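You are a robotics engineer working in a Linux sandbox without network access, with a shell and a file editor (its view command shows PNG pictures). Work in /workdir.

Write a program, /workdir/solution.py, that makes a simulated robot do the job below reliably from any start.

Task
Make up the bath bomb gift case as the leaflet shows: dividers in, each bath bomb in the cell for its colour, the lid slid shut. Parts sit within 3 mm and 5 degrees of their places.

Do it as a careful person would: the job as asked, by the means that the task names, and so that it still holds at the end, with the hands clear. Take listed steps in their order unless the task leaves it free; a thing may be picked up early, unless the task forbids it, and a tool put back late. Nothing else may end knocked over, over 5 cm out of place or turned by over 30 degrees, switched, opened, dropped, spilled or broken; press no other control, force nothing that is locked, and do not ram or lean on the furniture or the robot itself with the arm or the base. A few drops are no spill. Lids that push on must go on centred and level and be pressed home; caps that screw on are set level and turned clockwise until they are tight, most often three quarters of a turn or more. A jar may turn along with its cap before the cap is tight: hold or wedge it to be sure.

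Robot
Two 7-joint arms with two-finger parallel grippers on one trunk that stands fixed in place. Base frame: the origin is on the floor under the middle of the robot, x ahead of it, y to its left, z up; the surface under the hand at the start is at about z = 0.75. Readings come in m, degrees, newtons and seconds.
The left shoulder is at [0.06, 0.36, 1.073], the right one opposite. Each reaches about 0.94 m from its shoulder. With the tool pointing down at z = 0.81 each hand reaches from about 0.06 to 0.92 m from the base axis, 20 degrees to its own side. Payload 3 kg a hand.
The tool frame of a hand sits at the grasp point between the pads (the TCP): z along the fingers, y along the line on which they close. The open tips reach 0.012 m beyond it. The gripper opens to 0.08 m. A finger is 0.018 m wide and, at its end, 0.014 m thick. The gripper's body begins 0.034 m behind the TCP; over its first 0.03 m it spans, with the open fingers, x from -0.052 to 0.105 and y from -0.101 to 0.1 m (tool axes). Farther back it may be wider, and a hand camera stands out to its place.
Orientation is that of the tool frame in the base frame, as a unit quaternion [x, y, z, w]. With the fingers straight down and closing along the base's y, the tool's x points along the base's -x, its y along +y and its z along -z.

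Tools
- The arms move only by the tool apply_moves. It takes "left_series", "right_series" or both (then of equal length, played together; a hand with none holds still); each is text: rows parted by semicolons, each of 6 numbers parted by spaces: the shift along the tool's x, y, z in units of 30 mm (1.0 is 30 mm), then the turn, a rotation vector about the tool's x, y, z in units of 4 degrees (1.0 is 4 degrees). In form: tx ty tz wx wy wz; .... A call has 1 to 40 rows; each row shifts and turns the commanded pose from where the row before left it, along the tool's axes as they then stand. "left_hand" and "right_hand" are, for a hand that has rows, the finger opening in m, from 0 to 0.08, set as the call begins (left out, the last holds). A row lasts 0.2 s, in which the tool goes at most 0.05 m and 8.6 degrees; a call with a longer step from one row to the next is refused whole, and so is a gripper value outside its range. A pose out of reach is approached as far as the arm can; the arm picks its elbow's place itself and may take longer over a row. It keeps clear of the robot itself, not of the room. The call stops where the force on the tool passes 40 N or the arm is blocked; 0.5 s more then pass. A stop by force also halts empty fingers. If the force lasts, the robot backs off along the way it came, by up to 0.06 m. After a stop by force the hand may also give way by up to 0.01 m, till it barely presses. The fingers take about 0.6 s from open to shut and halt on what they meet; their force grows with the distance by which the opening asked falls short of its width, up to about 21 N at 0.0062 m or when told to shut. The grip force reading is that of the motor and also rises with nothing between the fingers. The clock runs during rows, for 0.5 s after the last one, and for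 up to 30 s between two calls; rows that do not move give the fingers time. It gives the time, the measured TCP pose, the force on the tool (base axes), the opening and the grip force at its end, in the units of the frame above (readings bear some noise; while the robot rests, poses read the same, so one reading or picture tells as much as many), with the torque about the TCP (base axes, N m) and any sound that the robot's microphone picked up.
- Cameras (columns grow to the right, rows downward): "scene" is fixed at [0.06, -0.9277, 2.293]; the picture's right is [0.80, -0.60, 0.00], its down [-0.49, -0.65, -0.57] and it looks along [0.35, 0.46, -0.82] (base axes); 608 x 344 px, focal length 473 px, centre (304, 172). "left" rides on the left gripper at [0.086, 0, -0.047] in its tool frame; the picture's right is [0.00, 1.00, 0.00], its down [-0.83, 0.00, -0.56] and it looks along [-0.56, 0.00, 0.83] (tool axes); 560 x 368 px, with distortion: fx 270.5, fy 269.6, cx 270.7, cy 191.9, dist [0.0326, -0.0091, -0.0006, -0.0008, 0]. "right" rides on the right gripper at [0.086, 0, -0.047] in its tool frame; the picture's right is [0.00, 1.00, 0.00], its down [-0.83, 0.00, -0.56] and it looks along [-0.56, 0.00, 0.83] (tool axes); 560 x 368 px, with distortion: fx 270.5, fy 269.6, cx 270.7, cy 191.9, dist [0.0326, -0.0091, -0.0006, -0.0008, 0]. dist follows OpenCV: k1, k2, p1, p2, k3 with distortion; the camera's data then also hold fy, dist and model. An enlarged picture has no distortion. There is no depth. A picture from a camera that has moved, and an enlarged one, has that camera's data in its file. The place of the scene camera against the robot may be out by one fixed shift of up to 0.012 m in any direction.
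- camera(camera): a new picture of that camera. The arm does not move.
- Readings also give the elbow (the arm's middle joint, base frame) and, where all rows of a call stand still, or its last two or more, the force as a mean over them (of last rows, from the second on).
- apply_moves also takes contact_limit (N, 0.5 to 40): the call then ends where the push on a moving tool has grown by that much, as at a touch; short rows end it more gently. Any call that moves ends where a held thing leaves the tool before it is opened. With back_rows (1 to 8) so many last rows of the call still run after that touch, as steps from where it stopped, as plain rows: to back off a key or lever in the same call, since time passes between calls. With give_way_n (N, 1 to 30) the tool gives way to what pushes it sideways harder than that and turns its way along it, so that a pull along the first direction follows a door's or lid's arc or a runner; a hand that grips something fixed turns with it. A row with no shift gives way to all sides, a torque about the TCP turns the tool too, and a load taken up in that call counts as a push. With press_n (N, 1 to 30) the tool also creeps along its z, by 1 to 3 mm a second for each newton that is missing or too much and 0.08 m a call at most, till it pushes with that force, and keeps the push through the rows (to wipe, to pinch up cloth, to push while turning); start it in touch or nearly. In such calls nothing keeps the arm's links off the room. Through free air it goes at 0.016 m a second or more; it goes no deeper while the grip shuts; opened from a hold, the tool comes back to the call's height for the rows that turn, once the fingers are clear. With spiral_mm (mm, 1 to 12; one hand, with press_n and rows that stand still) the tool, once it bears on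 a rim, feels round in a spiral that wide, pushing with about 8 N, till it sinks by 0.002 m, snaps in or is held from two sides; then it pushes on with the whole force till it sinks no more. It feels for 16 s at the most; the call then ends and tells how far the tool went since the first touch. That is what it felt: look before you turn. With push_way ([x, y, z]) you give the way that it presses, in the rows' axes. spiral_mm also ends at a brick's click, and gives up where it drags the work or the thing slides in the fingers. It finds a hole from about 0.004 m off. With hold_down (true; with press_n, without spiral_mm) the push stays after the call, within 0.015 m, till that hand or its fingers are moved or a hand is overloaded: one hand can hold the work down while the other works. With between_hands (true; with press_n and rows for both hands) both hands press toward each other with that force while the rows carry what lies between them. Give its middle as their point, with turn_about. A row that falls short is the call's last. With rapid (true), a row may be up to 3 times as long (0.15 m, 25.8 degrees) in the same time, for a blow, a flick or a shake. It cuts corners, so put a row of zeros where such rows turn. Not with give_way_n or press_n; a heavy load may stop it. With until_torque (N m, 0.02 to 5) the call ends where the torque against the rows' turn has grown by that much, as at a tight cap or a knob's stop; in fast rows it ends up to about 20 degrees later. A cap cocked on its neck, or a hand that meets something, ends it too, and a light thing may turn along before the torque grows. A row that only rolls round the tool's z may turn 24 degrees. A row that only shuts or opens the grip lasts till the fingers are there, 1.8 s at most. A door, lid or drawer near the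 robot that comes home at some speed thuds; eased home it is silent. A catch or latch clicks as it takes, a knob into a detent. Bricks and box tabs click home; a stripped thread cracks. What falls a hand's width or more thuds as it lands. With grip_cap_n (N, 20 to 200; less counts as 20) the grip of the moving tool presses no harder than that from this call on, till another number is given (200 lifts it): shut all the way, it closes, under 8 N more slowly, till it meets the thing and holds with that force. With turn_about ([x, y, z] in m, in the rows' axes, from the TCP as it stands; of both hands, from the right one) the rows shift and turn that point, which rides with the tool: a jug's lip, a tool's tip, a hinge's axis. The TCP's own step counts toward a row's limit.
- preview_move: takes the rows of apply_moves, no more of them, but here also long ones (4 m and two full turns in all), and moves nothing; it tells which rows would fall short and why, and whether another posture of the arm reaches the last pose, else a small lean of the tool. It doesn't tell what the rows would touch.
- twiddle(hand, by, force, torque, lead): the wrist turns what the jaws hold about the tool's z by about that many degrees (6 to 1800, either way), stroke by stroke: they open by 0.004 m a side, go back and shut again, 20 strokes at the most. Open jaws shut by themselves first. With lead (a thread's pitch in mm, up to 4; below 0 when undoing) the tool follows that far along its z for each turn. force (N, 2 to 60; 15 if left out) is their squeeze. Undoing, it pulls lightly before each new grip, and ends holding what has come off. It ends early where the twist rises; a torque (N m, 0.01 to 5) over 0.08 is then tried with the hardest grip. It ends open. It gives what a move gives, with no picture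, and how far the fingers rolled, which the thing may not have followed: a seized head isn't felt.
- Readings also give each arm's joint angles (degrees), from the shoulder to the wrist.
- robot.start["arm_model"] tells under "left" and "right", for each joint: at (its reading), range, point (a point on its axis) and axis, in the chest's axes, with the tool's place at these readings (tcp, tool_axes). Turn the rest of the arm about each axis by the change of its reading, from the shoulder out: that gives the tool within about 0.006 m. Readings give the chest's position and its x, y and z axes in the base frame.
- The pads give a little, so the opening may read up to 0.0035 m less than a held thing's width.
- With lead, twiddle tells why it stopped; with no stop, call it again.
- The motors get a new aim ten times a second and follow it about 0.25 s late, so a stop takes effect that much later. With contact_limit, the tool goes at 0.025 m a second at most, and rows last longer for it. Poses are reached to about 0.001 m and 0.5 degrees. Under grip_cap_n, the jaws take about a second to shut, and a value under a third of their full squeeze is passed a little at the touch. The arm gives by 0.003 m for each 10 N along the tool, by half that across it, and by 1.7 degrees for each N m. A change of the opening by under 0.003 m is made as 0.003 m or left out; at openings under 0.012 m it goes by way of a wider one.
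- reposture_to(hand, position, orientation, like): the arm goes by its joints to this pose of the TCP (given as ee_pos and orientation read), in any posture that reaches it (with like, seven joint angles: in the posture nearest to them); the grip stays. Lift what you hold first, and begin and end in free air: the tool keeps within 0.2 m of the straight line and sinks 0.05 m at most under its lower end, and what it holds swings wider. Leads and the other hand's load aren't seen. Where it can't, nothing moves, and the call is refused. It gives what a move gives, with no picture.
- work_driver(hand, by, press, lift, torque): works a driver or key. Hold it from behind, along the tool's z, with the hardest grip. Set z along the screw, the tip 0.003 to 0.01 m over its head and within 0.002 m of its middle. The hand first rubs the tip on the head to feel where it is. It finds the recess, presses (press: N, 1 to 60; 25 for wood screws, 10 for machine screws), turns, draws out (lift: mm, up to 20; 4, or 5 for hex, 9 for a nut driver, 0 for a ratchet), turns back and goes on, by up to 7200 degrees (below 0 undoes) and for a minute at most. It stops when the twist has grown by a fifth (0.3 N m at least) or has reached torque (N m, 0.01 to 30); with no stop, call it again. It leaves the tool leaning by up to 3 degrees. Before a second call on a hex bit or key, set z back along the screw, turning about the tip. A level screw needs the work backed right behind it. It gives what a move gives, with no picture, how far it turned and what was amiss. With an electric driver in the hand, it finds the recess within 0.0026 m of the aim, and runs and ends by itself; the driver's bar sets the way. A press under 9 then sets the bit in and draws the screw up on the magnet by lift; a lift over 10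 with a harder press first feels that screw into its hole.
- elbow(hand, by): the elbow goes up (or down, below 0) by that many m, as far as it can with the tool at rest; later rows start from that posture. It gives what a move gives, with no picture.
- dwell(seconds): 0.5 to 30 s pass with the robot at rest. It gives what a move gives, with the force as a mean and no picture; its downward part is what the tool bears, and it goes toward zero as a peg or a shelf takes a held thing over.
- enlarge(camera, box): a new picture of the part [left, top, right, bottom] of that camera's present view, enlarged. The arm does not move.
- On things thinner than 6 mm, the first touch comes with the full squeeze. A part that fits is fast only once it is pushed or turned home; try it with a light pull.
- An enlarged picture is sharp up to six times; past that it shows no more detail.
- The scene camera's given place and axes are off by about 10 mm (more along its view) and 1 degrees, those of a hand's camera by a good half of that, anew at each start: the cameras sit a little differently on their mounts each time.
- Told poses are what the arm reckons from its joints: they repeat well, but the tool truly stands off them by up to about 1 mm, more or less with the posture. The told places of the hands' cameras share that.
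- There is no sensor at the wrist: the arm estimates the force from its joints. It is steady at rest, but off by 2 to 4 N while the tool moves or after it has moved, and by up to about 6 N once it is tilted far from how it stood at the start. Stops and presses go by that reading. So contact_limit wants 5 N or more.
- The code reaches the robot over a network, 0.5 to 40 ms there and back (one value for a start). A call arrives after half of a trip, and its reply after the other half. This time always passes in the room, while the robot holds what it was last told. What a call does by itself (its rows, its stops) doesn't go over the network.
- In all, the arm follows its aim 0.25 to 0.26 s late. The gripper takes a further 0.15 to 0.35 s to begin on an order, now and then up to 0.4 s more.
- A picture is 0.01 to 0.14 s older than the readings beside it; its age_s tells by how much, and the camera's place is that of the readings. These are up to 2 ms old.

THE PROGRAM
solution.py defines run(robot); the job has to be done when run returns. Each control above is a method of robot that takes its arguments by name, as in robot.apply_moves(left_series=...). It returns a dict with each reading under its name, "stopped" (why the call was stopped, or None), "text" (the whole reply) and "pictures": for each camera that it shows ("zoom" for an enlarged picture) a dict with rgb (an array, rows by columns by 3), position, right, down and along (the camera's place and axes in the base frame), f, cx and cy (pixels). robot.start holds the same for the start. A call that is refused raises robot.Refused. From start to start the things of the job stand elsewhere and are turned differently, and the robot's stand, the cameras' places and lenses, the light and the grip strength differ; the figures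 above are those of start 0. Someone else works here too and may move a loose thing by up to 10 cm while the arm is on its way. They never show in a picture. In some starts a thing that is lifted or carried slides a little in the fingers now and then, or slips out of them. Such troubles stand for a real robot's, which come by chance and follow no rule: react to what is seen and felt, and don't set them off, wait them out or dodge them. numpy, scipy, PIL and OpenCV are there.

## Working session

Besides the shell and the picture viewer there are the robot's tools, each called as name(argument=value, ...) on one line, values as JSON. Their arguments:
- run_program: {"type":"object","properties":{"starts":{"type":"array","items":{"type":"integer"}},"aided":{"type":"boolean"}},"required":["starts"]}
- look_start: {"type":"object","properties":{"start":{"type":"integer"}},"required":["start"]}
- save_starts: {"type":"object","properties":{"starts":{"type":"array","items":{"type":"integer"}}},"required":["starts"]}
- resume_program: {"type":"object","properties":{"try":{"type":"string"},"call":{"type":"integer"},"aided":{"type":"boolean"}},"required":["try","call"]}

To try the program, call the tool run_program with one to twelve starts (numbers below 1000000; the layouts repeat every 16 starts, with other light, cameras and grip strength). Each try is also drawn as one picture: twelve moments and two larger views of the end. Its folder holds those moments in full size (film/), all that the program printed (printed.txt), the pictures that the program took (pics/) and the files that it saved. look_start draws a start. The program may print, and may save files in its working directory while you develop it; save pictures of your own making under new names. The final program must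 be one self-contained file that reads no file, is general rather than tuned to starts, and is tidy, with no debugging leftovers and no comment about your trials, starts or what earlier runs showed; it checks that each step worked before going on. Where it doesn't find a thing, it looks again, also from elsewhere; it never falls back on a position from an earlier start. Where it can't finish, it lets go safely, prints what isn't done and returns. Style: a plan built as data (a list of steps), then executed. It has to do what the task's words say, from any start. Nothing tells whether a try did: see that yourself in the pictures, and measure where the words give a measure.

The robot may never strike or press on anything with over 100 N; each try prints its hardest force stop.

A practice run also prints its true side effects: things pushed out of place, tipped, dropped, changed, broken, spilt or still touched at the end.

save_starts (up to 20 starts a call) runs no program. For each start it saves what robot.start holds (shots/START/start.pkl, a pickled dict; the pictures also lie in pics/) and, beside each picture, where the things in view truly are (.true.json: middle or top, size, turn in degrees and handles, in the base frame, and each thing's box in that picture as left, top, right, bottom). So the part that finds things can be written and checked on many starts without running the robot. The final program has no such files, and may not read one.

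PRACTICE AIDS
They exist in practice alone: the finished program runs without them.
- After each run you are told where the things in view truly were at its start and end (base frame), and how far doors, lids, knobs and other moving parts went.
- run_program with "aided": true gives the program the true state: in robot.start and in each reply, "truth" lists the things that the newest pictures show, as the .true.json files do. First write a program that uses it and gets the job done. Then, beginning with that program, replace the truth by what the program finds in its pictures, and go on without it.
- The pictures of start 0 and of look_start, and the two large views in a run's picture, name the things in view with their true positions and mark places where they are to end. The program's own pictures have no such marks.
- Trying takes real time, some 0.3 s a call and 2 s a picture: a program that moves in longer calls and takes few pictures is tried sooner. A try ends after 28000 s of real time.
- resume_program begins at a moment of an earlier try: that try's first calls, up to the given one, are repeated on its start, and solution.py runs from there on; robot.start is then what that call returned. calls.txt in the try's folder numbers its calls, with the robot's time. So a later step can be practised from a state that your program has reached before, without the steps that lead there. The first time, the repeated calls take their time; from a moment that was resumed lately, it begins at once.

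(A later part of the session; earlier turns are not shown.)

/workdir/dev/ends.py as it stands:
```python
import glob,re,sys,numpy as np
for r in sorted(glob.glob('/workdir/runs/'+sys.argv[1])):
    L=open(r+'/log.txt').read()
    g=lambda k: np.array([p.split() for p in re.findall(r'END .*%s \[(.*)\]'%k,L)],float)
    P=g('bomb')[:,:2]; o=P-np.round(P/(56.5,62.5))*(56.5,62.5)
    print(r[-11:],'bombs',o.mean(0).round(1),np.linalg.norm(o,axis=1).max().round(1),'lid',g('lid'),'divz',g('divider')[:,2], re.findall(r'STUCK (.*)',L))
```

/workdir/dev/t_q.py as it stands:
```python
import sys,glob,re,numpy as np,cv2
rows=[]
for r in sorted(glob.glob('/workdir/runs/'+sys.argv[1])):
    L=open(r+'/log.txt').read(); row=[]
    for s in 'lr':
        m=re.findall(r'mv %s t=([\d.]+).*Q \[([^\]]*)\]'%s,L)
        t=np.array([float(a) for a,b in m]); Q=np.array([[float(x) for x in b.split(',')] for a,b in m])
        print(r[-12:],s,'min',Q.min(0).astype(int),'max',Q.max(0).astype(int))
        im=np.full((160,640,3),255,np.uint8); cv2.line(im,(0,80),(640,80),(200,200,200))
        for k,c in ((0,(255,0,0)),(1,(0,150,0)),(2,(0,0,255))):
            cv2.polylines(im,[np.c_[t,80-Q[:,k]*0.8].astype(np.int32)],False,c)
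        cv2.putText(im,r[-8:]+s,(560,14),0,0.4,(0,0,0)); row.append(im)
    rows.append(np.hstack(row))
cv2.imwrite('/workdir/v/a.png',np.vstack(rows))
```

run_program(starts=[10,442,1,6,448,450,451,452,453,455,456,457], aided=true)

```text
start 10: the program ran to its end; ended at 537 s after 399 calls; force stops 0; side effects: none; picture: runs/061_start10/film.png
truly, at the start (base frame, m): wooden gift case middle [0.802, -0.096, 0.781], turned -92.0 degrees; long divider middle [0.869, 0.165, 0.77], turned -90.0 degrees; short divider middle [0.925, 0.165, 0.77], turned -90.0 degrees; long divider middle [0.841, 0.165, 0.77], turned -90.0 degrees; short divider middle [0.897, 0.165, 0.77], turned -90.0 degrees; pink bath bomb middle [0.648, -0.281, 0.78], turned -89.0 degrees; pink bath bomb middle [0.649, -0.347, 0.78], turned -89.0 degrees; yellow bath bomb middle [0.651, -0.413, 0.78], turned -89.0 degrees; blue bath bomb middle [0.714, -0.28, 0.78], turned -89.0 degrees; yellow bath bomb middle [0.715, -0.346, 0.78], turned -89.0 degrees; pink bath bomb middle [0.725, -0.493, 0.772], turned -154.0 degrees; blue bath bomb middle [0.78, -0.278, 0.78], turned -89.0 degrees; blue bath bomb middle [0.781, -0.344, 0.78], turned -89.0 degrees; yellow bath bomb middle [0.849, -0.512, 0.772], turned 169.0 degrees; sliding lid middle [0.725, 0.167, 0.782], turned -90.0 degrees; white kit tray middle [0.715, -0.346, 0.759], turned -89.0 degrees
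truly, at the end (base frame, m): wooden gift case middle [0.69, -0.098, 0.781], turned -90.0 degrees; long divider middle [0.662, -0.098, 0.771], turned -90.0 degrees; short divider middle [0.69, -0.066, 0.771], turned 0.0 degrees; long divider middle [0.718, -0.098, 0.771], turned -90.0 degrees; short divider middle [0.69, -0.129, 0.771], turned 0.0 degrees; pink bath bomb middle [0.747, -0.098, 0.777], turned -139.0 degrees; pink bath bomb middle [0.634, -0.035, 0.777], turned -59.0 degrees; yellow bath bomb middle [0.634, -0.097, 0.777], turned -89.0 degrees; blue bath bomb middle [0.69, -0.098, 0.777], turned -154.0 degrees; yellow bath bomb middle [0.69, -0.035, 0.777], turned -89.0 degrees; pink bath bomb middle [0.69, -0.161, 0.777], turned -155.0 degrees; blue bath bomb middle [0.747, -0.036, 0.777], turned -58.0 degrees; blue bath bomb middle [0.633, -0.16, 0.777], turned -89.0 degrees; yellow bath bomb middle [0.746, -0.16, 0.777], turned 169.0 degrees; sliding lid middle [0.69, -0.097, 0.813], turned -90.0 degrees; white kit tray middle [0.716, -0.345, 0.759], turned -88.0 degrees

start 442: the program ran to its end; ended at 565 s after 423 calls; force stops 0; side effects: none; picture: runs/061_start442/film.png
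truly, at the start (base frame, m): wooden gift case middle [0.802, -0.096, 0.781], turned -92.0 degrees; long divider middle [0.869, 0.165, 0.77], turned -90.0 degrees; short divider middle [0.925, 0.165, 0.77], turned -90.0 degrees; long divider middle [0.841, 0.165, 0.77], turned -90.0 degrees; short divider middle [0.897, 0.165, 0.77], turned -90.0 degrees; pink bath bomb middle [0.648, -0.281, 0.78], turned -89.0 degrees; pink bath bomb middle [0.649, -0.347, 0.78], turned -89.0 degrees; yellow bath bomb middle [0.651, -0.413, 0.78], turned -89.0 degrees; blue bath bomb middle [0.714, -0.28, 0.78], turned -89.0 degrees; yellow bath bomb middle [0.715, -0.346, 0.78], turned -89.0 degrees; pink bath bomb middle [0.725, -0.493, 0.772], turned -154.0 degrees; blue bath bomb middle [0.78, -0.278, 0.78], turned -89.0 degrees; blue bath bomb middle [0.781, -0.344, 0.78], turned -89.0 degrees; yellow bath bomb middle [0.849, -0.512, 0.772], turned 169.0 degrees; sliding lid middle [0.725, 0.167, 0.782], turned -90.0 degrees; white kit tray middle [0.715, -0.346, 0.759], turned -89.0 degrees
truly, at the end (base frame, m): wooden gift case middle [0.685, -0.097, 0.781], turned -91.0 degrees; long divider middle [0.657, -0.096, 0.771], turned -91.0 degrees; short divider middle [0.685, -0.066, 0.771], turned -1.0 degrees; long divider middle [0.713, -0.097, 0.771], turned -91.0 degrees; short divider middle [0.685, -0.128, 0.771], turned -1.0 degrees; pink bath bomb middle [0.743, -0.098, 0.777], turned -59.0 degrees; pink bath bomb middle [0.63, -0.034, 0.777], turned -59.0 degrees; yellow bath bomb middle [0.629, -0.096, 0.777], turned -89.0 degrees; blue bath bomb middle [0.686, -0.097, 0.777], turned -120.0 degrees; yellow bath bomb middle [0.686, -0.034, 0.777], turned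 -89.0 degrees; pink bath bomb middle [0.685, -0.159, 0.777], turned -155.0 degrees; blue bath bomb middle [0.742, -0.035, 0.777], turned -64.0 degrees; blue bath bomb middle [0.629, -0.158, 0.777], turned -90.0 degrees; yellow bath bomb middle [0.741, -0.16, 0.777], turned 168.0 degrees; sliding lid middle [0.686, -0.095, 0.813], turned -91.0 degrees; white kit tray middle [0.716, -0.344, 0.759], turned -88.0 degrees

start 1: the program ran to its end; ended at 584 s after 444 calls; force stops 0; side effects: none; picture: runs/061_start1/film.png
truly, at the start (base frame, m): wooden gift case middle [0.662, 0.092, 0.781], turned -92.0 degrees; long divider middle [0.716, 0.358, 0.77], turned -93.0 degrees; short divider middle [0.771, 0.355, 0.77], turned -93.0 degrees; long divider middle [0.688, 0.359, 0.77], turned -93.0 degrees; short divider middle [0.743, 0.357, 0.77], turned -93.0 degrees; pink bath bomb middle [0.513, -0.076, 0.78], turned -92.0 degrees; pink bath bomb middle [0.511, -0.142, 0.78], turned -92.0 degrees; yellow bath bomb middle [0.508, -0.208, 0.78], turned -92.0 degrees; blue bath bomb middle [0.579, -0.078, 0.78], turned -92.0 degrees; yellow bath bomb middle [0.576, -0.144, 0.78], turned -92.0 degrees; pink bath bomb middle [0.567, -0.289, 0.772], turned -28.0 degrees; blue bath bomb middle [0.645, -0.081, 0.78], turned -92.0 degrees; blue bath bomb middle [0.642, -0.147, 0.78], turned -92.0 degrees; yellow bath bomb middle [0.64, -0.213, 0.78], turned -92.0 degrees; sliding lid middle [0.572, 0.367, 0.782], turned -93.0 degrees; grey kit tray middle [0.632, 0.362, 0.761], turned -93.0 degrees
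truly, at the end (base frame, m): wooden gift case middle [0.611, 0.09, 0.781], turned -90.0 degrees; long divider middle [0.583, 0.09, 0.771], turned -90.0 degrees; short divider middle [0.612, 0.122, 0.771], turned 0.0 degrees; long divider middle [0.64, 0.09, 0.771], turned -90.0 degrees; short divider middle [0.611, 0.059, 0.771], turned 0.0 degrees; pink bath bomb middle [0.668, 0.09, 0.777], turned -63.0 degrees; pink bath bomb middle [0.556, 0.153, 0.777], turned -123.0 degrees; yellow bath bomb middle [0.668, 0.028, 0.777], turned -93.0 degrees; blue bath bomb middle [0.669, 0.153, 0.777], turned -158.0 degrees; yellow bath bomb middle [0.613, 0.152, 0.777], turned -93.0 degrees; pink bath bomb middle [0.611, 0.029, 0.777], turned -29.0 degrees; blue bath bomb middle [0.612, 0.091, 0.777], turned -118.0 degrees; blue bath bomb middle [0.555, 0.029, 0.777], turned -118.0 degrees; yellow bath bomb middle [0.555, 0.091, 0.777], turned -93.0 degrees; sliding lid middle [0.611, 0.091, 0.813], turned -90.0 degrees; grey kit tray middle [0.596, 0.362, 0.761], turned -92.0 degrees
fit the right short divider: the load slid in the fingers

start 6: the program ran to its end; ended at 485 s after 366 calls; force stops 0; side effects: none; picture: runs/061_start6/film.png
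truly, at the start (base frame, m): wooden gift case middle [0.595, -0.041, 0.781], turned -91.0 degrees; long divider middle [0.676, 0.214, 0.77], turned -89.0 degrees; short divider middle [0.732, 0.215, 0.77], turned -89.0 degrees; long divider middle [0.648, 0.214, 0.77], turned -89.0 degrees; short divider middle [0.704, 0.215, 0.77], turned -89.0 degrees; pink bath bomb middle [0.492, -0.227, 0.78], turned -87.0 degrees; pink bath bomb middle [0.495, -0.292, 0.78], turned -87.0 degrees; yellow bath bomb middle [0.498, -0.358, 0.78], turned -87.0 degrees; blue bath bomb middle [0.558, -0.223, 0.78], turned -87.0 degrees; yellow bath bomb middle [0.573, -0.473, 0.772], turned 66.0 degrees; pink bath bomb middle [0.564, -0.355, 0.78], turned -87.0 degrees; blue bath bomb middle [0.624, -0.22, 0.78], turned -87.0 degrees; blue bath bomb middle [0.627, -0.286, 0.78], turned -87.0 degrees; yellow bath bomb middle [0.63, -0.352, 0.78], turned -87.0 degrees; sliding lid middle [0.532, 0.214, 0.782], turned -89.0 degrees; white kit tray middle [0.561, -0.289, 0.759], turned -87.0 degrees
truly, at the end (base frame, m): wooden gift case middle [0.595, -0.042, 0.781], turned -91.0 degrees; long divider middle [0.566, -0.041, 0.771], turned -91.0 degrees; short divider middle [0.596, -0.01, 0.771], turned -1.0 degrees; long divider middle [0.623, -0.043, 0.771], turned -91.0 degrees; short divider middle [0.594, -0.073, 0.771], turned -1.0 degrees; pink bath bomb middle [0.652, -0.043, 0.777], turned -119.0 degrees; pink bath bomb middle [0.541, 0.022, 0.777], turned -58.0 degrees; yellow bath bomb middle [0.539, -0.041, 0.777], turned -88.0 degrees; blue bath bomb middle [0.654, 0.018, 0.777], turned -89.0 degrees; yellow bath bomb middle [0.65, -0.106, 0.777], turned 64.0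 degrees; pink bath bomb middle [0.594, -0.105, 0.777], turned -89.0 degrees; blue bath bomb middle [0.595, -0.042, 0.777], turned -89.0 degrees; blue bath bomb middle [0.537, -0.103, 0.777], turned -68.0 degrees; yellow bath bomb middle [0.597, 0.02, 0.777], turned -89.0 degrees; sliding lid middle [0.594, -0.041, 0.813], turned -91.0 degrees; white kit tray middle [0.561, -0.288, 0.759], turned -87.0 degrees

start 448: the program ran to its end; ended at 527 s after 409 calls; force stops 0; side effects: none; picture: runs/061_start448/film.png
truly, at the start (base frame, m): wooden gift case middle [0.753, -0.115, 0.781], turned -90.0 degrees; long divider middle [0.769, 0.165, 0.77], turned -90.0 degrees; short divider middle [0.825, 0.165, 0.77], turned -90.0 degrees; long divider middle [0.741, 0.165, 0.77], turned -90.0 degrees; short divider middle [0.797, 0.165, 0.77], turned -90.0 degrees; pink bath bomb middle [0.585, -0.283, 0.78], turned -90.0 degrees; pink bath bomb middle [0.584, -0.349, 0.78], turned -90.0 degrees; yellow bath bomb middle [0.584, -0.415, 0.78], turned -90.0 degrees; blue bath bomb middle [0.651, -0.283, 0.78], turned -90.0 degrees; yellow bath bomb middle [0.65, -0.349, 0.78], turned -90.0 degrees; pink bath bomb middle [0.65, -0.415, 0.78], turned -90.0 degrees; blue bath bomb middle [0.717, -0.283, 0.78], turned -90.0 degrees; blue bath bomb middle [0.716, -0.415, 0.78], turned 153.0 degrees; yellow bath bomb middle [0.689, -0.52, 0.772], turned 134.0 degrees; sliding lid middle [0.625, 0.168, 0.782], turned -90.0 degrees; grey kit tray middle [0.685, 0.165, 0.761], turned -90.0 degrees
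truly, at the end (base frame, m): wooden gift case middle [0.676, -0.115, 0.781], turned -90.0 degrees; long divider middle [0.648, -0.115, 0.771], turned -90.0 degrees; short divider middle [0.676, -0.084, 0.771], turned 0.0 degrees; long divider middle [0.705, -0.115, 0.771], turned -90.0 degrees; short divider middle [0.676, -0.147, 0.771], turned 0.0 degrees; pink bath bomb middle [0.733, -0.116, 0.777], turned -125.0 degrees; pink bath bomb middle [0.62, -0.053, 0.777], turned -60.0 degrees; yellow bath bomb middle [0.62, -0.115, 0.777], turned -90.0 degrees; blue bath bomb middle [0.676, -0.115, 0.777], turned -155.0 degrees; yellow bath bomb middle [0.676, -0.054, 0.777], turned -90.0 degrees; pink bath bomb middle [0.676, -0.179, 0.777], turned -60.0 degrees; blue bath bomb middle [0.733, -0.053, 0.777], turned -90.0 degrees; blue bath bomb middle [0.62, -0.178, 0.777], turned 154.0 degrees; yellow bath bomb middle [0.733, -0.178, 0.777], turned 135.0 degrees; sliding lid middle [0.676, -0.114, 0.813], turned -90.0 degrees; white kit tray middle [0.652, -0.349, 0.759], turned -90.0 degrees

start 450: the program ran to its end; ended at 550 s after 403 calls; force stops 0; side effects: none; picture: runs/061_start450/film.png
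truly, at the start (base frame, m): wooden gift case middle [0.76, 0.016, 0.781], turned -88.0 degrees; long divider middle [0.769, 0.265, 0.77], turned -90.0 degrees; short divider middle [0.825, 0.265, 0.77], turned -90.0 degrees; long divider middle [0.741, 0.265, 0.77], turned -90.0 degrees; short divider middle [0.797, 0.265, 0.77], turned -90.0 degrees; pink bath bomb middle [0.603, -0.179, 0.78], turned -89.0 degrees; pink bath bomb middle [0.605, -0.245, 0.78], turned -89.0 degrees; yellow bath bomb middle [0.606, -0.31, 0.78], turned -89.0 degrees; blue bath bomb middle [0.669, -0.177, 0.78], turned -89.0 degrees; yellow bath bomb middle [0.616, -0.412, 0.772], turned 32.0 degrees; pink bath bomb middle [0.734, -0.409, 0.772], turned -75.0 degrees; blue bath bomb middle [0.735, -0.175, 0.78], turned -89.0 degrees; blue bath bomb middle [0.737, -0.241, 0.78], turned -89.0 degrees; yellow bath bomb middle [0.738, -0.307, 0.78], turned -89.0 degrees; sliding lid middle [0.625, 0.267, 0.782], turned -90.0 degrees; grey kit tray middle [0.685, 0.265, 0.761], turned -90.0 degrees
truly, at the end (base frame, m): wooden gift case middle [0.577, 0.013, 0.781], turned -90.0 degrees; long divider middle [0.549, 0.013, 0.771], turned -90.0 degrees; short divider middle [0.577, 0.045, 0.771], turned 0.0 degrees; long divider middle [0.606, 0.013, 0.771], turned -90.0 degrees; short divider middle [0.577, -0.018, 0.771], turned 0.0 degrees; pink bath bomb middle [0.635, 0.014, 0.777], turned -139.0 degrees; pink bath bomb middle [0.521, 0.076, 0.777], turned -59.0 degrees; yellow bath bomb middle [0.577, 0.076, 0.777], turned -89.0 degrees; blue bath bomb middle [0.578, 0.014, 0.777], turned -89.0 degrees; yellow bath bomb middle [0.634, -0.049, 0.777], turned 31.0 degrees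; pink bath bomb middle [0.578, -0.049, 0.777], turned -75.0 degrees; blue bath bomb middle [0.635, 0.075, 0.777], turned -59.0 degrees; blue bath bomb middle [0.52, -0.049, 0.777], turned -58.0 degrees; yellow bath bomb middle [0.521, 0.014, 0.777], turned -89.0 degrees; sliding lid middle [0.577, 0.015, 0.813], turned -90.0 degrees; grey kit tray middle [0.65, 0.265, 0.761], turned -90.0 degrees
bring the case within reach: the case is not where it was

start 451: the program ran to its end; ended at 518 s after 394 calls; force stops 0; side effects: none; picture: runs/061_start451/film.png
truly, at the start (base frame, m): wooden gift case middle [0.7, 0.05, 0.781], turned -90.0 degrees; long divider middle [0.763, 0.339, 0.77], turned -81.0 degrees; short divider middle [0.818, 0.348, 0.77], turned -81.0 degrees; long divider middle [0.735, 0.334, 0.77], turned -81.0 degrees; short divider middle [0.791, 0.343, 0.77], turned -81.0 degrees; pink bath bomb middle [0.562, -0.115, 0.78], turned -95.0 degrees; pink bath bomb middle [0.556, -0.181, 0.78], turned -95.0 degrees; yellow bath bomb middle [0.549, -0.247, 0.78], turned -95.0 degrees; blue bath bomb middle [0.627, -0.121, 0.78], turned -95.0 degrees; yellow bath bomb middle [0.621, -0.187, 0.78], turned -95.0 degrees; pink bath bomb middle [0.618, -0.338, 0.772], turned -9.0 degrees; blue bath bomb middle [0.693, -0.127, 0.78], turned -95.0 degrees; blue bath bomb middle [0.687, -0.193, 0.78], turned -95.0 degrees; yellow bath bomb middle [0.681, -0.259, 0.78], turned -95.0 degrees; sliding lid middle [0.621, 0.318, 0.782], turned -81.0 degrees; white kit tray middle [0.621, -0.187, 0.759], turned -95.0 degrees
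truly, at the end (base frame, m): wooden gift case middle [0.646, 0.049, 0.781], turned -90.0 degrees; long divider middle [0.618, 0.049, 0.771], turned -90.0 degrees; short divider middle [0.647, 0.081, 0.771], turned 0.0 degrees; long divider middle [0.675, 0.05, 0.771], turned -90.0 degrees; short divider middle [0.647, 0.018, 0.771], turned 0.0 degrees; pink bath bomb middle [0.704, 0.05, 0.777], turned -120.0 degrees; pink bath bomb middle [0.59, 0.112, 0.777], turned -120.0 degrees; yellow bath bomb middle [0.704, -0.013, 0.777], turned -95.0 degrees; blue bath bomb middle [0.646, 0.049, 0.777], turned -120.0 degrees; yellow bath bomb middle [0.647, 0.112, 0.777], turned -95.0 degrees; pink bath bomb middle [0.647, -0.013, 0.777], turned -9.0 degrees; blue bath bomb middle [0.703, 0.113, 0.777], turned -120.0 degrees; blue bath bomb middle [0.591, -0.013, 0.777], turned -120.0 degrees; yellow bath bomb middle [0.59, 0.049, 0.777], turned -95.0 degrees; sliding lid middle [0.646, 0.051, 0.813], turned -90.0 degrees; grey kit tray middle [0.646, 0.323, 0.761], turned -80.0 degrees

start 452: the program ran to its end; ended at 593 s after 450 calls; force stops 0; side effects: none; picture: runs/061_start452/film.png
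truly, at the start (base frame, m): wooden gift case middle [0.727, 0.113, 0.781], turned -105.0 degrees; long divider middle [0.776, 0.397, 0.77], turned -91.0 degrees; short divider middle [0.832, 0.396, 0.77], turned -91.0 degrees; long divider middle [0.748, 0.398, 0.77], turned -91.0 degrees; short divider middle [0.804, 0.396, 0.77], turned -91.0 degrees; pink bath bomb middle [0.591, -0.081, 0.78], turned -87.0 degrees; pink bath bomb middle [0.595, -0.147, 0.78], turned -87.0 degrees; yellow bath bomb middle [0.599, -0.212, 0.78], turned -87.0 degrees; blue bath bomb middle [0.657, -0.077, 0.78], turned -87.0 degrees; yellow bath bomb middle [0.629, -0.312, 0.772], turned 105.0 degrees; pink bath bomb middle [0.665, -0.208, 0.78], turned -87.0 degrees; blue bath bomb middle [0.723, -0.073, 0.78], turned -87.0 degrees; blue bath bomb middle [0.727, -0.139, 0.78], turned -87.0 degrees; yellow bath bomb middle [0.748, -0.31, 0.772], turned -159.0 degrees; sliding lid middle [0.632, 0.403, 0.782], turned -91.0 degrees; white kit tray middle [0.661, -0.143, 0.759], turned -87.0 degrees
truly, at the end (base frame, m): wooden gift case middle [0.613, 0.113, 0.781], turned -90.0 degrees; long divider middle [0.585, 0.113, 0.771], turned -90.0 degrees; short divider middle [0.613, 0.144, 0.771], turned 0.0 degrees; long divider middle [0.642, 0.113, 0.771], turned -90.0 degrees; short divider middle [0.614, 0.081, 0.771], turned 0.0 degrees; pink bath bomb middle [0.671, 0.113, 0.777], turned -56.0 degrees; pink bath bomb middle [0.557, 0.174, 0.777], turned -56.0 degrees; yellow bath bomb middle [0.613, 0.175, 0.777], turned -86.0 degrees; blue bath bomb middle [0.614, 0.113, 0.777], turned -86.0 degrees; yellow bath bomb middle [0.557, 0.113, 0.777], turned 106.0 degrees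; pink bath bomb middle [0.614, 0.049, 0.777], turned -86.0 degrees; blue bath bomb middle [0.669, 0.175, 0.777], turned -61.0 degrees; blue bath bomb middle [0.557, 0.049, 0.777], turned -86.0 degrees; yellow bath bomb middle [0.67, 0.05, 0.777], turned -159.0 degrees; sliding lid middle [0.613, 0.114, 0.813], turned -90.0 degrees; grey kit tray middle [0.658, 0.399, 0.761], turned -91.0 degrees
fit the far long divider: the divider slid in the fingers

start 453: the program ran to its end; ended at 521 s after 396 calls; force stops 0; side effects: none; picture: runs/061_start453/film.png
truly, at the start (base frame, m): wooden gift case middle [0.724, 0.061, 0.781], turned -90.0 degrees; long divider middle [0.773, 0.333, 0.77], turned -88.0 degrees; short divider middle [0.829, 0.334, 0.77], turned -88.0 degrees; long divider middle [0.745, 0.332, 0.77], turned -88.0 degrees; short divider middle [0.801, 0.333, 0.77], turned -88.0 degrees; pink bath bomb middle [0.593, -0.12, 0.78], turned -94.0 degrees; pink bath bomb middle [0.589, -0.186, 0.78], turned -94.0 degrees; yellow bath bomb middle [0.585, -0.252, 0.78], turned -94.0 degrees; blue bath bomb middle [0.659, -0.124, 0.78], turned -94.0 degrees; yellow bath bomb middle [0.655, -0.19, 0.78], turned -94.0 degrees; pink bath bomb middle [0.715, -0.358, 0.772], turned -122.0 degrees; blue bath bomb middle [0.725, -0.128, 0.78], turned -94.0 degrees; blue bath bomb middle [0.72, -0.194, 0.78], turned -94.0 degrees; yellow bath bomb middle [0.716, -0.26, 0.78], turned -94.0 degrees; sliding lid middle [0.629, 0.331, 0.782], turned -88.0 degrees; white kit tray middle [0.655, -0.19, 0.759], turned -94.0 degrees
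truly, at the end (base frame, m): wooden gift case middle [0.638, 0.061, 0.781], turned -90.0 degrees; long divider middle [0.61, 0.062, 0.771], turned -90.0 degrees; short divider middle [0.638, 0.093, 0.771], turned 0.0 degrees; long divider middle [0.667, 0.061, 0.771], turned -90.0 degrees; short divider middle [0.638, 0.03, 0.771], turned 0.0 degrees; pink bath bomb middle [0.696, 0.062, 0.777], turned -118.0 degrees; pink bath bomb middle [0.581, 0.124, 0.777], turned -118.0 degrees; yellow bath bomb middle [0.582, 0.061, 0.777], turned -93.0 degrees; blue bath bomb middle [0.638, 0.061, 0.777], turned -119.0 degrees; yellow bath bomb middle [0.638, 0.124, 0.777], turned -93.0 degrees; pink bath bomb middle [0.639, -0.001, 0.777], turned -121.0 degrees; blue bath bomb middle [0.694, 0.125, 0.777], turned -63.0 degrees; blue bath bomb middle [0.583, -0.001, 0.777], turned -118.0 degrees; yellow bath bomb middle [0.696, 0.0, 0.777], turned -93.0 degrees; sliding lid middle [0.638, 0.063, 0.813], turned -90.0 degrees; grey kit tray middle [0.656, 0.33, 0.761], turned -88.0 degrees

start 455: the program ran to its end; ended at 525 s after 391 calls; force stops 0; side effects: none; picture: runs/061_start455/film.png
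truly, at the start (base frame, m): wooden gift case middle [0.724, 0.069, 0.781], turned -75.0 degrees; long divider middle [0.767, 0.352, 0.77], turned -87.0 degrees; short divider middle [0.823, 0.355, 0.77], turned -87.0 degrees; long divider middle [0.739, 0.351, 0.77], turned -87.0 degrees; short divider middle [0.795, 0.354, 0.77], turned -87.0 degrees; pink bath bomb middle [0.579, -0.134, 0.78], turned -90.0 degrees; pink bath bomb middle [0.579, -0.2, 0.78], turned -90.0 degrees; yellow bath bomb middle [0.579, -0.266, 0.78], turned -90.0 degrees; blue bath bomb middle [0.645, -0.134, 0.78], turned -90.0 degrees; yellow bath bomb middle [0.645, -0.2, 0.78], turned -90.0 degrees; pink bath bomb middle [0.645, -0.266, 0.78], turned -90.0 degrees; blue bath bomb middle [0.711, -0.134, 0.78], turned -90.0 degrees; blue bath bomb middle [0.689, -0.369, 0.772], turned 100.0 degrees; yellow bath bomb middle [0.711, -0.266, 0.78], turned -90.0 degrees; sliding lid middle [0.623, 0.347, 0.782], turned -87.0 degrees; white kit tray middle [0.645, -0.2, 0.759], turned -90.0 degrees
truly, at the end (base frame, m): wooden gift case middle [0.632, 0.069, 0.781], turned -90.0 degrees; long divider middle [0.604, 0.069, 0.771], turned -90.0 degrees; short divider middle [0.632, 0.1, 0.771], turned 0.0 degrees; long divider middle [0.661, 0.069, 0.771], turned -90.0 degrees; short divider middle [0.633, 0.038, 0.771], turned 0.0 degrees; pink bath bomb middle [0.689, 0.069, 0.777], turned -60.0 degrees; pink bath bomb middle [0.576, 0.132, 0.777], turned -60.0 degrees; yellow bath bomb middle [0.575, 0.069, 0.777], turned -90.0 degrees; blue bath bomb middle [0.634, 0.069, 0.777], turned -50.0 degrees; yellow bath bomb middle [0.632, 0.132, 0.777], turned -90.0 degrees; pink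 bath bomb middle [0.633, 0.007, 0.777], turned -60.0 degrees; blue bath bomb middle [0.69, 0.132, 0.777], turned -90.0 degrees; blue bath bomb middle [0.577, 0.007, 0.777], turned 100.0 degrees; yellow bath bomb middle [0.691, 0.007, 0.777], turned -90.0 degrees; sliding lid middle [0.633, 0.07, 0.813], turned -90.0 degrees; grey kit tray middle [0.648, 0.347, 0.761], turned -87.0 degrees

start 456: the program ran to its end; ended at 525 s after 397 calls; force stops 0; side effects: none; picture: runs/061_start456/film.png
truly, at the start (base frame, m): wooden gift case middle [0.781, 0.014, 0.781], turned -90.0 degrees; long divider middle [0.817, 0.261, 0.77], turned -89.0 degrees; short divider middle [0.873, 0.262, 0.77], turned -89.0 degrees; long divider middle [0.789, 0.261, 0.77], turned -89.0 degrees; short divider middle [0.845, 0.261, 0.77], turned -89.0 degrees; pink bath bomb middle [0.619, -0.164, 0.78], turned -91.0 degrees; pink bath bomb middle [0.618, -0.23, 0.78], turned -91.0 degrees; yellow bath bomb middle [0.618, -0.296, 0.78], turned -91.0 degrees; blue bath bomb middle [0.685, -0.164, 0.78], turned -91.0 degrees; yellow bath bomb middle [0.68, -0.418, 0.772], turned -125.0 degrees; pink bath bomb middle [0.798, -0.415, 0.772], turned 44.0 degrees; blue bath bomb middle [0.751, -0.165, 0.78], turned -91.0 degrees; blue bath bomb middle [0.75, -0.231, 0.78], turned -91.0 degrees; yellow bath bomb middle [0.75, -0.297, 0.78], turned -91.0 degrees; sliding lid middle [0.673, 0.261, 0.782], turned -89.0 degrees; white kit tray middle [0.684, -0.23, 0.759], turned -91.0 degrees
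truly, at the end (base frame, m): wooden gift case middle [0.673, 0.014, 0.781], turned -90.0 degrees; long divider middle [0.645, 0.014, 0.771], turned -90.0 degrees; short divider middle [0.673, 0.046, 0.771], turned 0.0 degrees; long divider middle [0.701, 0.014, 0.771], turned -90.0 degrees; short divider middle [0.673, -0.017, 0.771], turned 0.0 degrees; pink bath bomb middle [0.73, 0.015, 0.777], turned -121.0 degrees; pink bath bomb middle [0.616, 0.076, 0.777], turned -120.0 degrees; yellow bath bomb middle [0.673, 0.078, 0.777], turned -91.0 degrees; blue bath bomb middle [0.674, 0.014, 0.777], turned -91.0 degrees; yellow bath bomb middle [0.73, -0.047, 0.777], turned -125.0 degrees; pink bath bomb middle [0.673, -0.048, 0.777], turned 44.0 degrees; blue bath bomb middle [0.73, 0.077, 0.777], turned -121.0 degrees; blue bath bomb middle [0.616, -0.048, 0.777], turned -61.0 degrees; yellow bath bomb middle [0.617, 0.014, 0.777], turned -91.0 degrees; sliding lid middle [0.672, 0.015, 0.813], turned -90.0 degrees; grey kit tray middle [0.699, 0.259, 0.761], turned -89.0 degrees

start 457: the program ran to its end; ended at 506 s after 374 calls; force stops 0; side effects: none; picture: runs/061_start457/film.png
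truly, at the start (base frame, m): wooden gift case middle [0.761, 0.091, 0.781], turned -84.0 degrees; long divider middle [0.815, 0.35, 0.77], turned -92.0 degrees; short divider middle [0.871, 0.348, 0.77], turned -92.0 degrees; long divider middle [0.787, 0.351, 0.77], turned -92.0 degrees; short divider middle [0.843, 0.349, 0.77], turned -92.0 degrees; pink bath bomb middle [0.625, -0.13, 0.78], turned -85.0 degrees; pink bath bomb middle [0.631, -0.195, 0.78], turned -85.0 degrees; yellow bath bomb middle [0.637, -0.261, 0.78], turned -85.0 degrees; blue bath bomb middle [0.691, -0.124, 0.78], turned -85.0 degrees; yellow bath bomb middle [0.697, -0.189, 0.78], turned -85.0 degrees; pink bath bomb middle [0.703, -0.255, 0.78], turned -85.0 degrees; blue bath bomb middle [0.757, -0.118, 0.78], turned -85.0 degrees; blue bath bomb middle [0.763, -0.184, 0.78], turned -85.0 degrees; yellow bath bomb middle [0.708, -0.367, 0.772], turned 83.0 degrees; sliding lid middle [0.671, 0.358, 0.782], turned -92.0 degrees; grey kit tray middle [0.731, 0.353, 0.761], turned -92.0 degrees
truly, at the end (base frame, m): wooden gift case middle [0.639, 0.091, 0.781], turned -90.0 degrees; long divider middle [0.611, 0.091, 0.771], turned -90.0 degrees; short divider middle [0.639, 0.123, 0.771], turned 0.0 degrees; long divider middle [0.667, 0.091, 0.771], turned -90.0 degrees; short divider middle [0.639, 0.06, 0.771], turned 0.0 degrees; pink bath bomb middle [0.696, 0.091, 0.777], turned -60.0 degrees; pink bath bomb middle [0.583, 0.153, 0.777], turned -60.0 degrees; yellow bath bomb middle [0.583, 0.092, 0.777], turned -85.0 degrees; blue bath bomb middle [0.64, 0.091, 0.777], turned -60.0 degrees; yellow bath bomb middle [0.639, 0.154, 0.777], turned -85.0 degrees; pink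 bath bomb middle [0.639, 0.029, 0.777], turned -60.0 degrees; blue bath bomb middle [0.696, 0.154, 0.777], turned -65.0 degrees; blue bath bomb middle [0.582, 0.028, 0.777], turned -85.0 degrees; yellow bath bomb middle [0.696, 0.029, 0.777], turned 82.0 degrees; sliding lid middle [0.639, 0.092, 0.813], turned -90.0 degrees; grey kit tray middle [0.696, 0.353, 0.761], turned -92.0 degrees
```

```bash
cd /workdir; python3 dev/ends.py '061*'; python3 dev/t_q.py '061*'; ls runs | tail -20
```

```text
/061_start1 bombs [0.9 0.7] 2.1 lid [[ 0.  1. 63.]] divz [21. 21. 21. 21.] ['the load slid in the fingers']
061_start10 bombs [0.1 0.2] 1.1 lid [[ 0.  1. 63.]] divz [21. 21. 21. 21.] []
61_start442 bombs [0.7 0.2] 1.7 lid [[ 1.  2. 63.]] divz [21. 21. 21. 21.] []
61_start448 bombs [ 0.3 -0.7] 1.5 lid [[ 0.  1. 63.]] divz [21. 21. 21. 21.] []
61_start450 bombs [0.7 0.6] 1.8 lid [[ 0.  2. 63.]] divz [21. 21. 21. 21.] ['the case is not where it was']
61_start451 bombs [0.9 0.6] 1.8 lid [[ 0.  2. 63.]] divz [21. 21. 21. 21.] []
61_start452 bombs [ 0.6 -0.7] 1.8 lid [[ 0.  1. 63.]] divz [21. 21. 21. 21.] ['the divider slid in the fingers']
61_start453 bombs [0.6 0.7] 2.1 lid [[ 0.  2. 63.]] divz [21. 21. 21. 21.] []
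61_start455 bombs [1.  0.3] 2.5 lid [[ 1.  1. 63.]] divz [21. 21. 21. 21.] []
61_start456 bombs [0.2 0.6] 1.6 lid [[-1.  1. 63.]] divz [21. 21. 21. 21.] []
61_start457 bombs [0.3 0.2] 1.1 lid [[ 0.  1. 63.]] divz [21. 21. 21. 21.] []
/061_start6 bombs [ 0.4 -0.2] 2.1 lid [[-1.  1. 63.]] divz [21. 21. 21. 21.] []
s/061_start1 l min [-18 -27  -8  76 -24  19 -91] max [ 27  47  27 145   6  87  76]
s/061_start1 r min [-33 -29 -23  48 -32  17 -74] max [ 51  68  45 145  23  98  84]
/061_start10 l min [-25 -28 -12  32 -41  24 -71] max [ 33  82  38 145   8  88  75]
/061_start10 r min [-27 -28  -8  49 -24  29 -91] max [ 27  71  31 145  21 100  63]
061_start442 l min [-24 -28   9  30 -39  24 -72] max [ 33  83  38 145   7  88  75]
061_start442 r min [-71 -47 -28  48 -26  30 -97] max [ 37  71  68 145  37 102  65]
061_start448 l min [ -5 -28 -13  50 -20  24 -70] max [ 40  70  26 145   2  83  76]
061_start448 r min [-28 -28  -6  60 -24  22 -94] max [ 21  53  31 145  22  98  63]
061_start450 l min [ -7 -28 -12  47 -21  23 -79] max [ 34  57  28 145   5  90  73]
061_start450 r min [-31 -30 -27  71 -30  25 -84] max [ 53  50  44 153  30  93  83]
061_start451 l min [-14 -27  -7  50 -22  21 -75] max [ 28  55  27 145   3  97  76]
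061_start451 r min [-33 -30 -23  48 -30  20 -80] max [ 48  67  42 145  20  97  79]
061_start452 l min [-23 -28  -5  52 -23  26 -91] max [ 23  58  30 145   5  97  70]
061_start452 r min [-27 -28 -16  48 -30  26 -72] max [ 47  68  39 145  17  95  84]
061_start453 l min [-18 -27  -5  51 -23  24 -81] max [ 26  57  30 145   2  96  75]
061_start453 r min [-31 -30 -23  47 -30  23 -78] max [ 50  68  41 145  20  97  80]
061_start455 l min [-19 -27  -5  48 -22  23 -82] max [ 26  56  28 145   2  97  72]
061_start455 r min [-31 -29 -16  48 -30  22 -77] max [ 44  67  42 145  21  99  81]
061_start456 l min [-15 -27  -7  52 -24  28 -76] max [ 27  70  29 145   2  83  71]
061_start456 r min [-35 -29 -28  48 -29  26 -84] max [ 38  68  42 145  22  99  75]
061_start457 l min [-19 -27  -5  52 -21  29 -87] max [ 24  67  27 145   4  91  68]
061_start457 r min [-30 -28 -19  47 -30  28 -75] max [ 47  68  41 145  18  96  81]
s/061_start6 l min [-13 -27 -12  77 -24  14 -70] max [ 38  48  26 149   7  86  91]
s/061_start6 r min [-33 -30 -20  78 -28  14 -88] max [ 41  46  42 154  30  90  76]
055_start26
055_start442
055_start6
056_start442
057_start442
058_start442
059_start442
060_start442
061_start1
061_start10
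061_start442
061_start448
061_start450
061_start451
061_start452
061_start453
061_start455
061_start456
061_start457
061_start6
```

```bash
cd /workdir; wc -l src/*; cat src/p0_base.py src/p4_plan.py
```

```text
   88 src/dev_tail.py
  189 src/p0_base.py
  243 src/p1_vision.py
  177 src/p2_arm.py
  657 src/p3_job.py
   49 src/p4_plan.py
 1403 total
"""Make up the bath bomb gift case: dividers in, bombs in their cells, lid slid shut.

Lengths are in mm and angles in degrees. A pose is a 4x4 matrix. A thing's own frame has
X away from the robot, Y to the left (toward the open end of the case) and Z up.
"""
from contextlib import suppress

import cv2
import numpy as np
from numpy.linalg import inv, norm
from scipy.spatial.transform import Rotation


# ---------------------------------------------------------------- poses

def nudge(x=0.0, y=0.0, z=0.0, rx=0.0, ry=0.0, rz=0.0):
    """The pose with this shift and this rotation vector."""
    pose = np.eye(4)
    pose[:3, :3] = Rotation.from_rotvec([rx, ry, rz], degrees=True).as_matrix()
    pose[:3, 3] = x, y, z
    return pose


def gap(a, b):
    """The shift and rotation vector that lead from pose a to pose b, in a's axes."""
    step = inv(a) @ b
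    return np.r_[step[:3, 3], Rotation.from_matrix(step[:3, :3]).as_rotvec(degrees=True)]


def carry(pose, points):
    return np.asarray(points, float) @ pose[:3, :3].T + pose[:3, 3]


def heading(pose):
    return np.degrees(np.arctan2(-pose[0, 1], pose[1, 1]))


def raised(pose, by):
    return nudge(z=by) @ pose


def down(x, y, z, yaw=0.0):
    """A tool pose with the fingers straight down; at yaw 0 they close along Y."""
    return nudge(x, y, z, rz=yaw) @ nudge(ry=180)


# ---------------------------------------------------------------- the kit

TABLE = 750.0
BOTH = (1, -1)
FLOOR, LINER, LEDGE, RIM = 5.0, 35.0, 53.0, 63.0
SLOT_X, SLOT_Y, SLOT_WIDTH = 28.25, 31.25, 5.2
CELL_X, CELL_Y = 56.5, 62.5
DIVIDER_HEIGHT = 32.0
BOMB_RADIUS = 22.5
HANDLE_Y = 94.5
WOOD = np.array([1.26, 1.0, 0.64])
COLOURS = {"pink": (349, 17, 0.18), "blue": (201, 13, 0.18), "yellow": (55, 14, 0.42)}  # hue, spread, saturation
CELLS = {"pink": ((1, 0), (-1, 1), (0, -1)),  # as the leaflet shows them, in steps along X and Y from the middle
         "blue": ((0, 0), (1, 1), (-1, -1)),
         "yellow": ((0, 1), (-1, 0), (1, -1))}
FILLING = [(colour, cell) for colour, cells in CELLS.items() for cell in cells]


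class Shape:
    """A thing as solid boxes, which hide, and straight edges, which are fitted to pictures.

    An edge is its two ends and the way to its lighter side, if that is known; the tint is the mix of
    colours in which that side is lighter. The outline, made of level edges, serves to search by.
    """

    def __init__(self, boxes, outline, details, tint):
        self.boxes = np.sort(np.array(boxes, float), axis=1)
        self.outline = np.array(outline, float)
        self.tint = np.array(tint, np.float32)
        samples = []
        for a, b, lit in np.array(outline + details, float):
            count = max(2, int(norm(b - a) / 3.5))
            samples += [(a + (b - a) * (k + 0.5) / count, (b - a) / count, lit) for k in range(count)]
        self.points, self.along, self.lit = np.array(samples).transpose(1, 0, 2)


def along_x(x0, x1, y, z, lit=0):
    return (x0, y, z), (x1, y, z), (0, lit, 0)


def along_y(x, y0, y1, z, lit=0):
    return (x, y0, z), (x, y1, z), (lit, 0, 0)


def upright(x, y, z0, z1, lit=(0, 0, 0)):
    return (x, y, z0), (x, y, z1), lit


def case_shape(dividers):
    """The case with none, some or all four of its dividers in."""
    boxes = [((-94, -103, 0), (94, -99, RIM))]
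    outline = [along_x(-92, 92, -103, RIM, 1), along_x(-84, 84, -99, RIM, -1),
               along_x(-85, 85, 103, LEDGE, -1), along_x(-84, 84, 95, LEDGE, 1)]
    details = [along_x(-84, 84, -95, LEDGE, -1)]
    for s in BOTH:
        boxes += [((s * 86, -103, 0), (s * 94, 103, LEDGE)), ((s * 90, -103, 0), (s * 94, 103, RIM)),
                  ((s * 86, -103, 58.3), (s * 94, 85, RIM)), ((-94, s * 95, 0), (94, s * 103, LEDGE)),
                  ((s * 83, -95, 0), (s * 86, 95, LINER - 2)), ((-86, s * 92, 0), (86, s * 95, LINER - 2))]
        outline += [along_y(s * 94, -101, 101, RIM, -s), along_y(s * 86, -97, 83, RIM, s)]
        details += [along_y(s * 90, 87, 101, RIM, s)]
        details += [upright(s * 94, t * 103, 3, LEDGE) for t in BOTH]
        if not dividers:
            for a, b in ((-80, -34), (-22, 22), (34, 80)):
                details += [along_x(a, b, s * 92, LINER - 0.3, s), along_y(s * 83, a * 1.1, b * 1.1, LINER - 0.3, s)]
            for t in BOTH:
                for u in BOTH:
                    details += [upright(s * 83, t * SLOT_Y + u * SLOT_WIDTH / 2, 8, LINER - 2, (0, u, 0)),
                                upright(t * SLOT_X + u * SLOT_WIDTH / 2, s * 92, 8, LINER - 2, (u, 0, 0))]
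        if dividers == 4:
            top = FLOOR + DIVIDER_HEIGHT
            boxes += [((s * SLOT_X - 2, -95, 0), (s * SLOT_X + 2, 95, top)),
                      ((-86, s * SLOT_Y - 2, 0), (86, s * SLOT_Y + 2, top))]
            for a, b in ((-80, -34), (-22, 22), (34, 80)):
                outline += [along_y(s * SLOT_X + t * 2, a * 1.1, b * 1.1, top, -t) for t in BOTH]
                outline += [along_x(a, b, s * SLOT_Y + t * 2, top, -t) for t in BOTH]
    return Shape(boxes, outline, details, PALE)


def divider_shape(half, notches_up):
    """A divider that stands along Y, with its origin in the middle of its top."""
    notch, low, high = (SLOT_Y, -15, -2) if notches_up else (SLOT_X, -30, -17)
    runs = ((2 - half, -36), (-26.5, 26.5), (36, half - 2)) if notches_up else ((2 - half, half - 2),)
    outline = [along_y(s * 2, a, b, 0, -s) for s in BOTH for a, b in runs]
    details = []
    for s in BOTH:
        details += [along_x(-1.6, 1.6, s * y, z)
                    for y, z in ((half - 1.2, 0), (half, -1.2), (half, 1.2 - DIVIDER_HEIGHT))]
        details += [along_y(s * 2, a, b, -DIVIDER_HEIGHT, -s) for a, b in ((-54, -34), (-22, 22), (34, 54))]
        for t in BOTH:
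            details += [upright(s * 2, t * half, top - 7, top, (0, -t, 0)) for top in (-2, -9, -16, -23)]
            details += [upright(s * 2, t * notch + u * SLOT_WIDTH / 2, low, high, (0, u, 0)) for u in BOTH]
    boxes = [((-2, -half, -DIVIDER_HEIGHT), (2, half, 0))]
    shape = Shape(boxes, outline, details, WARM)
    shape.on_grey = Shape(boxes, outline, details, REDDISH)
    shape.half = half
    shape.hold = down(0, half - 73, -14, -90)  # off the middle, so that the camera sees the near end
    return shape


def bomb_shape(eye, in_cell=False):
    """The contour of a bomb about its middle, as seen from the eye.

    In a cell it is seen from above, where its belt adds to it, and it is lighter than its ground.
    """
    radius = BOMB_RADIUS + 0.4 * in_cell
    near = radius ** 2 / norm(eye)
    facing = Rotation.align_vectors([eye], [(0, 0, 1)])[0]
    ring = facing.apply([carry(nudge(rz=angle), (np.sqrt(radius ** 2 - near ** 2), 0, near))
                         for angle in range(0, 360, 12)])
    edges = [(a, b, -(a + b) / 2 / radius * in_cell) for a, b in zip(ring, np.roll(ring, 1, axis=0))]
    return Shape([((-1, -1, -1), (1, 1, 1))], [], edges, (0.33, 0.33, 0.33))


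def lid_shape():
    """The handle and the gold frame of the clear lid, about the middle of its underside."""
    outline = [along_x(-82, 82, HANDLE_Y + s * 6, 20, -s) for s in BOTH]
    outline += [along_y(s * 84, HANDLE_Y - 5, HANDLE_Y + 5, 20, -s) for s in BOTH]
    outline += [along_y(s * 80 + t * 0.9, -93, 84, 4, -t) for s in BOTH for t in BOTH]
    outline += [along_x(-76, 76, -97.1 + t * 0.9, 4, -t) for t in BOTH]
    details = [upright(s * 84, HANDLE_Y + t * 6, 6, 18) for s in BOTH for t in BOTH]
    return Shape([((-84, HANDLE_Y - 6, 4), (84, HANDLE_Y + 6, 20))], outline, details, WARM)


def tray_shape():
    """The rim of the dark tray that holds the dividers and the lid."""
    outline = [along_y(s * 160.5, -112, 112, 18, s) for s in BOTH] + [along_x(-147, 147, s * 125, 18, s) for s in BOTH]
    return Shape([((-160, -125, 0), (160, 125, 4))], outline, [], REDDISH)


PALE, WARM, REDDISH = (0.1, 0.4, 0.5), (1, 0, -0.3), (1, 0, -0.8)
CASES = [case_shape(dividers) for dividers in range(5)]
LONG, SHORT = divider_shape(94.3, True), divider_shape(85.3, False)
DIVIDERS = {  # the shape, where along X its holder is on the tray, and its seat in the case
    "far long": (LONG, 56, nudge(SLOT_X, 0, FLOOR + DIVIDER_HEIGHT)),
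    "near long": (LONG, 84, nudge(-SLOT_X, 0, FLOOR + DIVIDER_HEIGHT)),
    "right short": (SHORT, 112, nudge(0, -SLOT_Y, FLOOR + DIVIDER_HEIGHT, rz=90)),
    "left short": (SHORT, 140, nudge(0, SLOT_Y, FLOOR + DIVIDER_HEIGHT, rz=90))}
LID, TRAY = lid_shape(), tray_shape()
LID_ON_TRAY = nudge(-60, 1.5, 22)
BOMB_BOX = np.array([((-21, -21, -21), (21, 21, 21))])
HAND_BOXES = np.array([((-32, -101, -200), (32, 101, -34)), ((-55, -17, -200), (105, 17, -34)),
                       ((-12, -25, -40), (12, 25, 12))])



# ---------------------------------------------------------------- the plan

TRIES = 5
PLAN = [
    ("find the case", Job.find_case, ()),
    ("calibrate the left camera", Job.calibrate, ("left", ((25, 48, 0), (0, 35, 90), (-30, 15, 0), (-75, 35, -70)))),
    ("bring the case within reach", Job.bring_case, ()),
    ("calibrate the right camera", Job.calibrate, ("right", ((-15, 48, 0), (0, 35, -90), (30, 15, 0), (65, 35, 60)))),
    ("find the tray", Job.find_tray, ()),
    *[("fit the %s divider" % name, Job.fit_divider, divider) for name, divider in DIVIDERS.items()],
    *[("put a %s bomb in cell %s" % place, Job.place_bomb, place) for place in FILLING],
    ("check all the cells", Job.centre_bombs, ()),
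    ("slide the lid shut", Job.shut_lid, ()),
    ("push the tray back", Job.push_tray_back, ()),
]
LEAVING = [
    ("let go", Job.let_go, ()),
    ("take the hands clear", Job.stand_clear, ()),
]


def carry_out(job, name, step, arguments):
    """Do one step; after a mishap let go, look again and have another try. True if it got done."""
    for attempt in range(TRIES):
        note("=====", name)  #DEV
        try:
            if attempt:
                job.let_go()
                job.look_again()
            step(job, *arguments)
            return True
        except (Stuck, job.refused, ValueError, cv2.error) as why:
            print("%s: %s" % (name, why))
            note("STUCK", why)  #DEV
    return False


def run(robot):
    job = Job(robot)
    _ARMS.extend((job.left, job.right))  #DEV
    for number, step in enumerate(PLAN):
        if not carry_out(job, *step):
            print("Not done:", "; ".join(name for name, _, _ in PLAN[number:]))
            break
    for name, step, arguments in LEAVING:
        carry_out(job, name, step, arguments)
    finish(job)  #DEV
```

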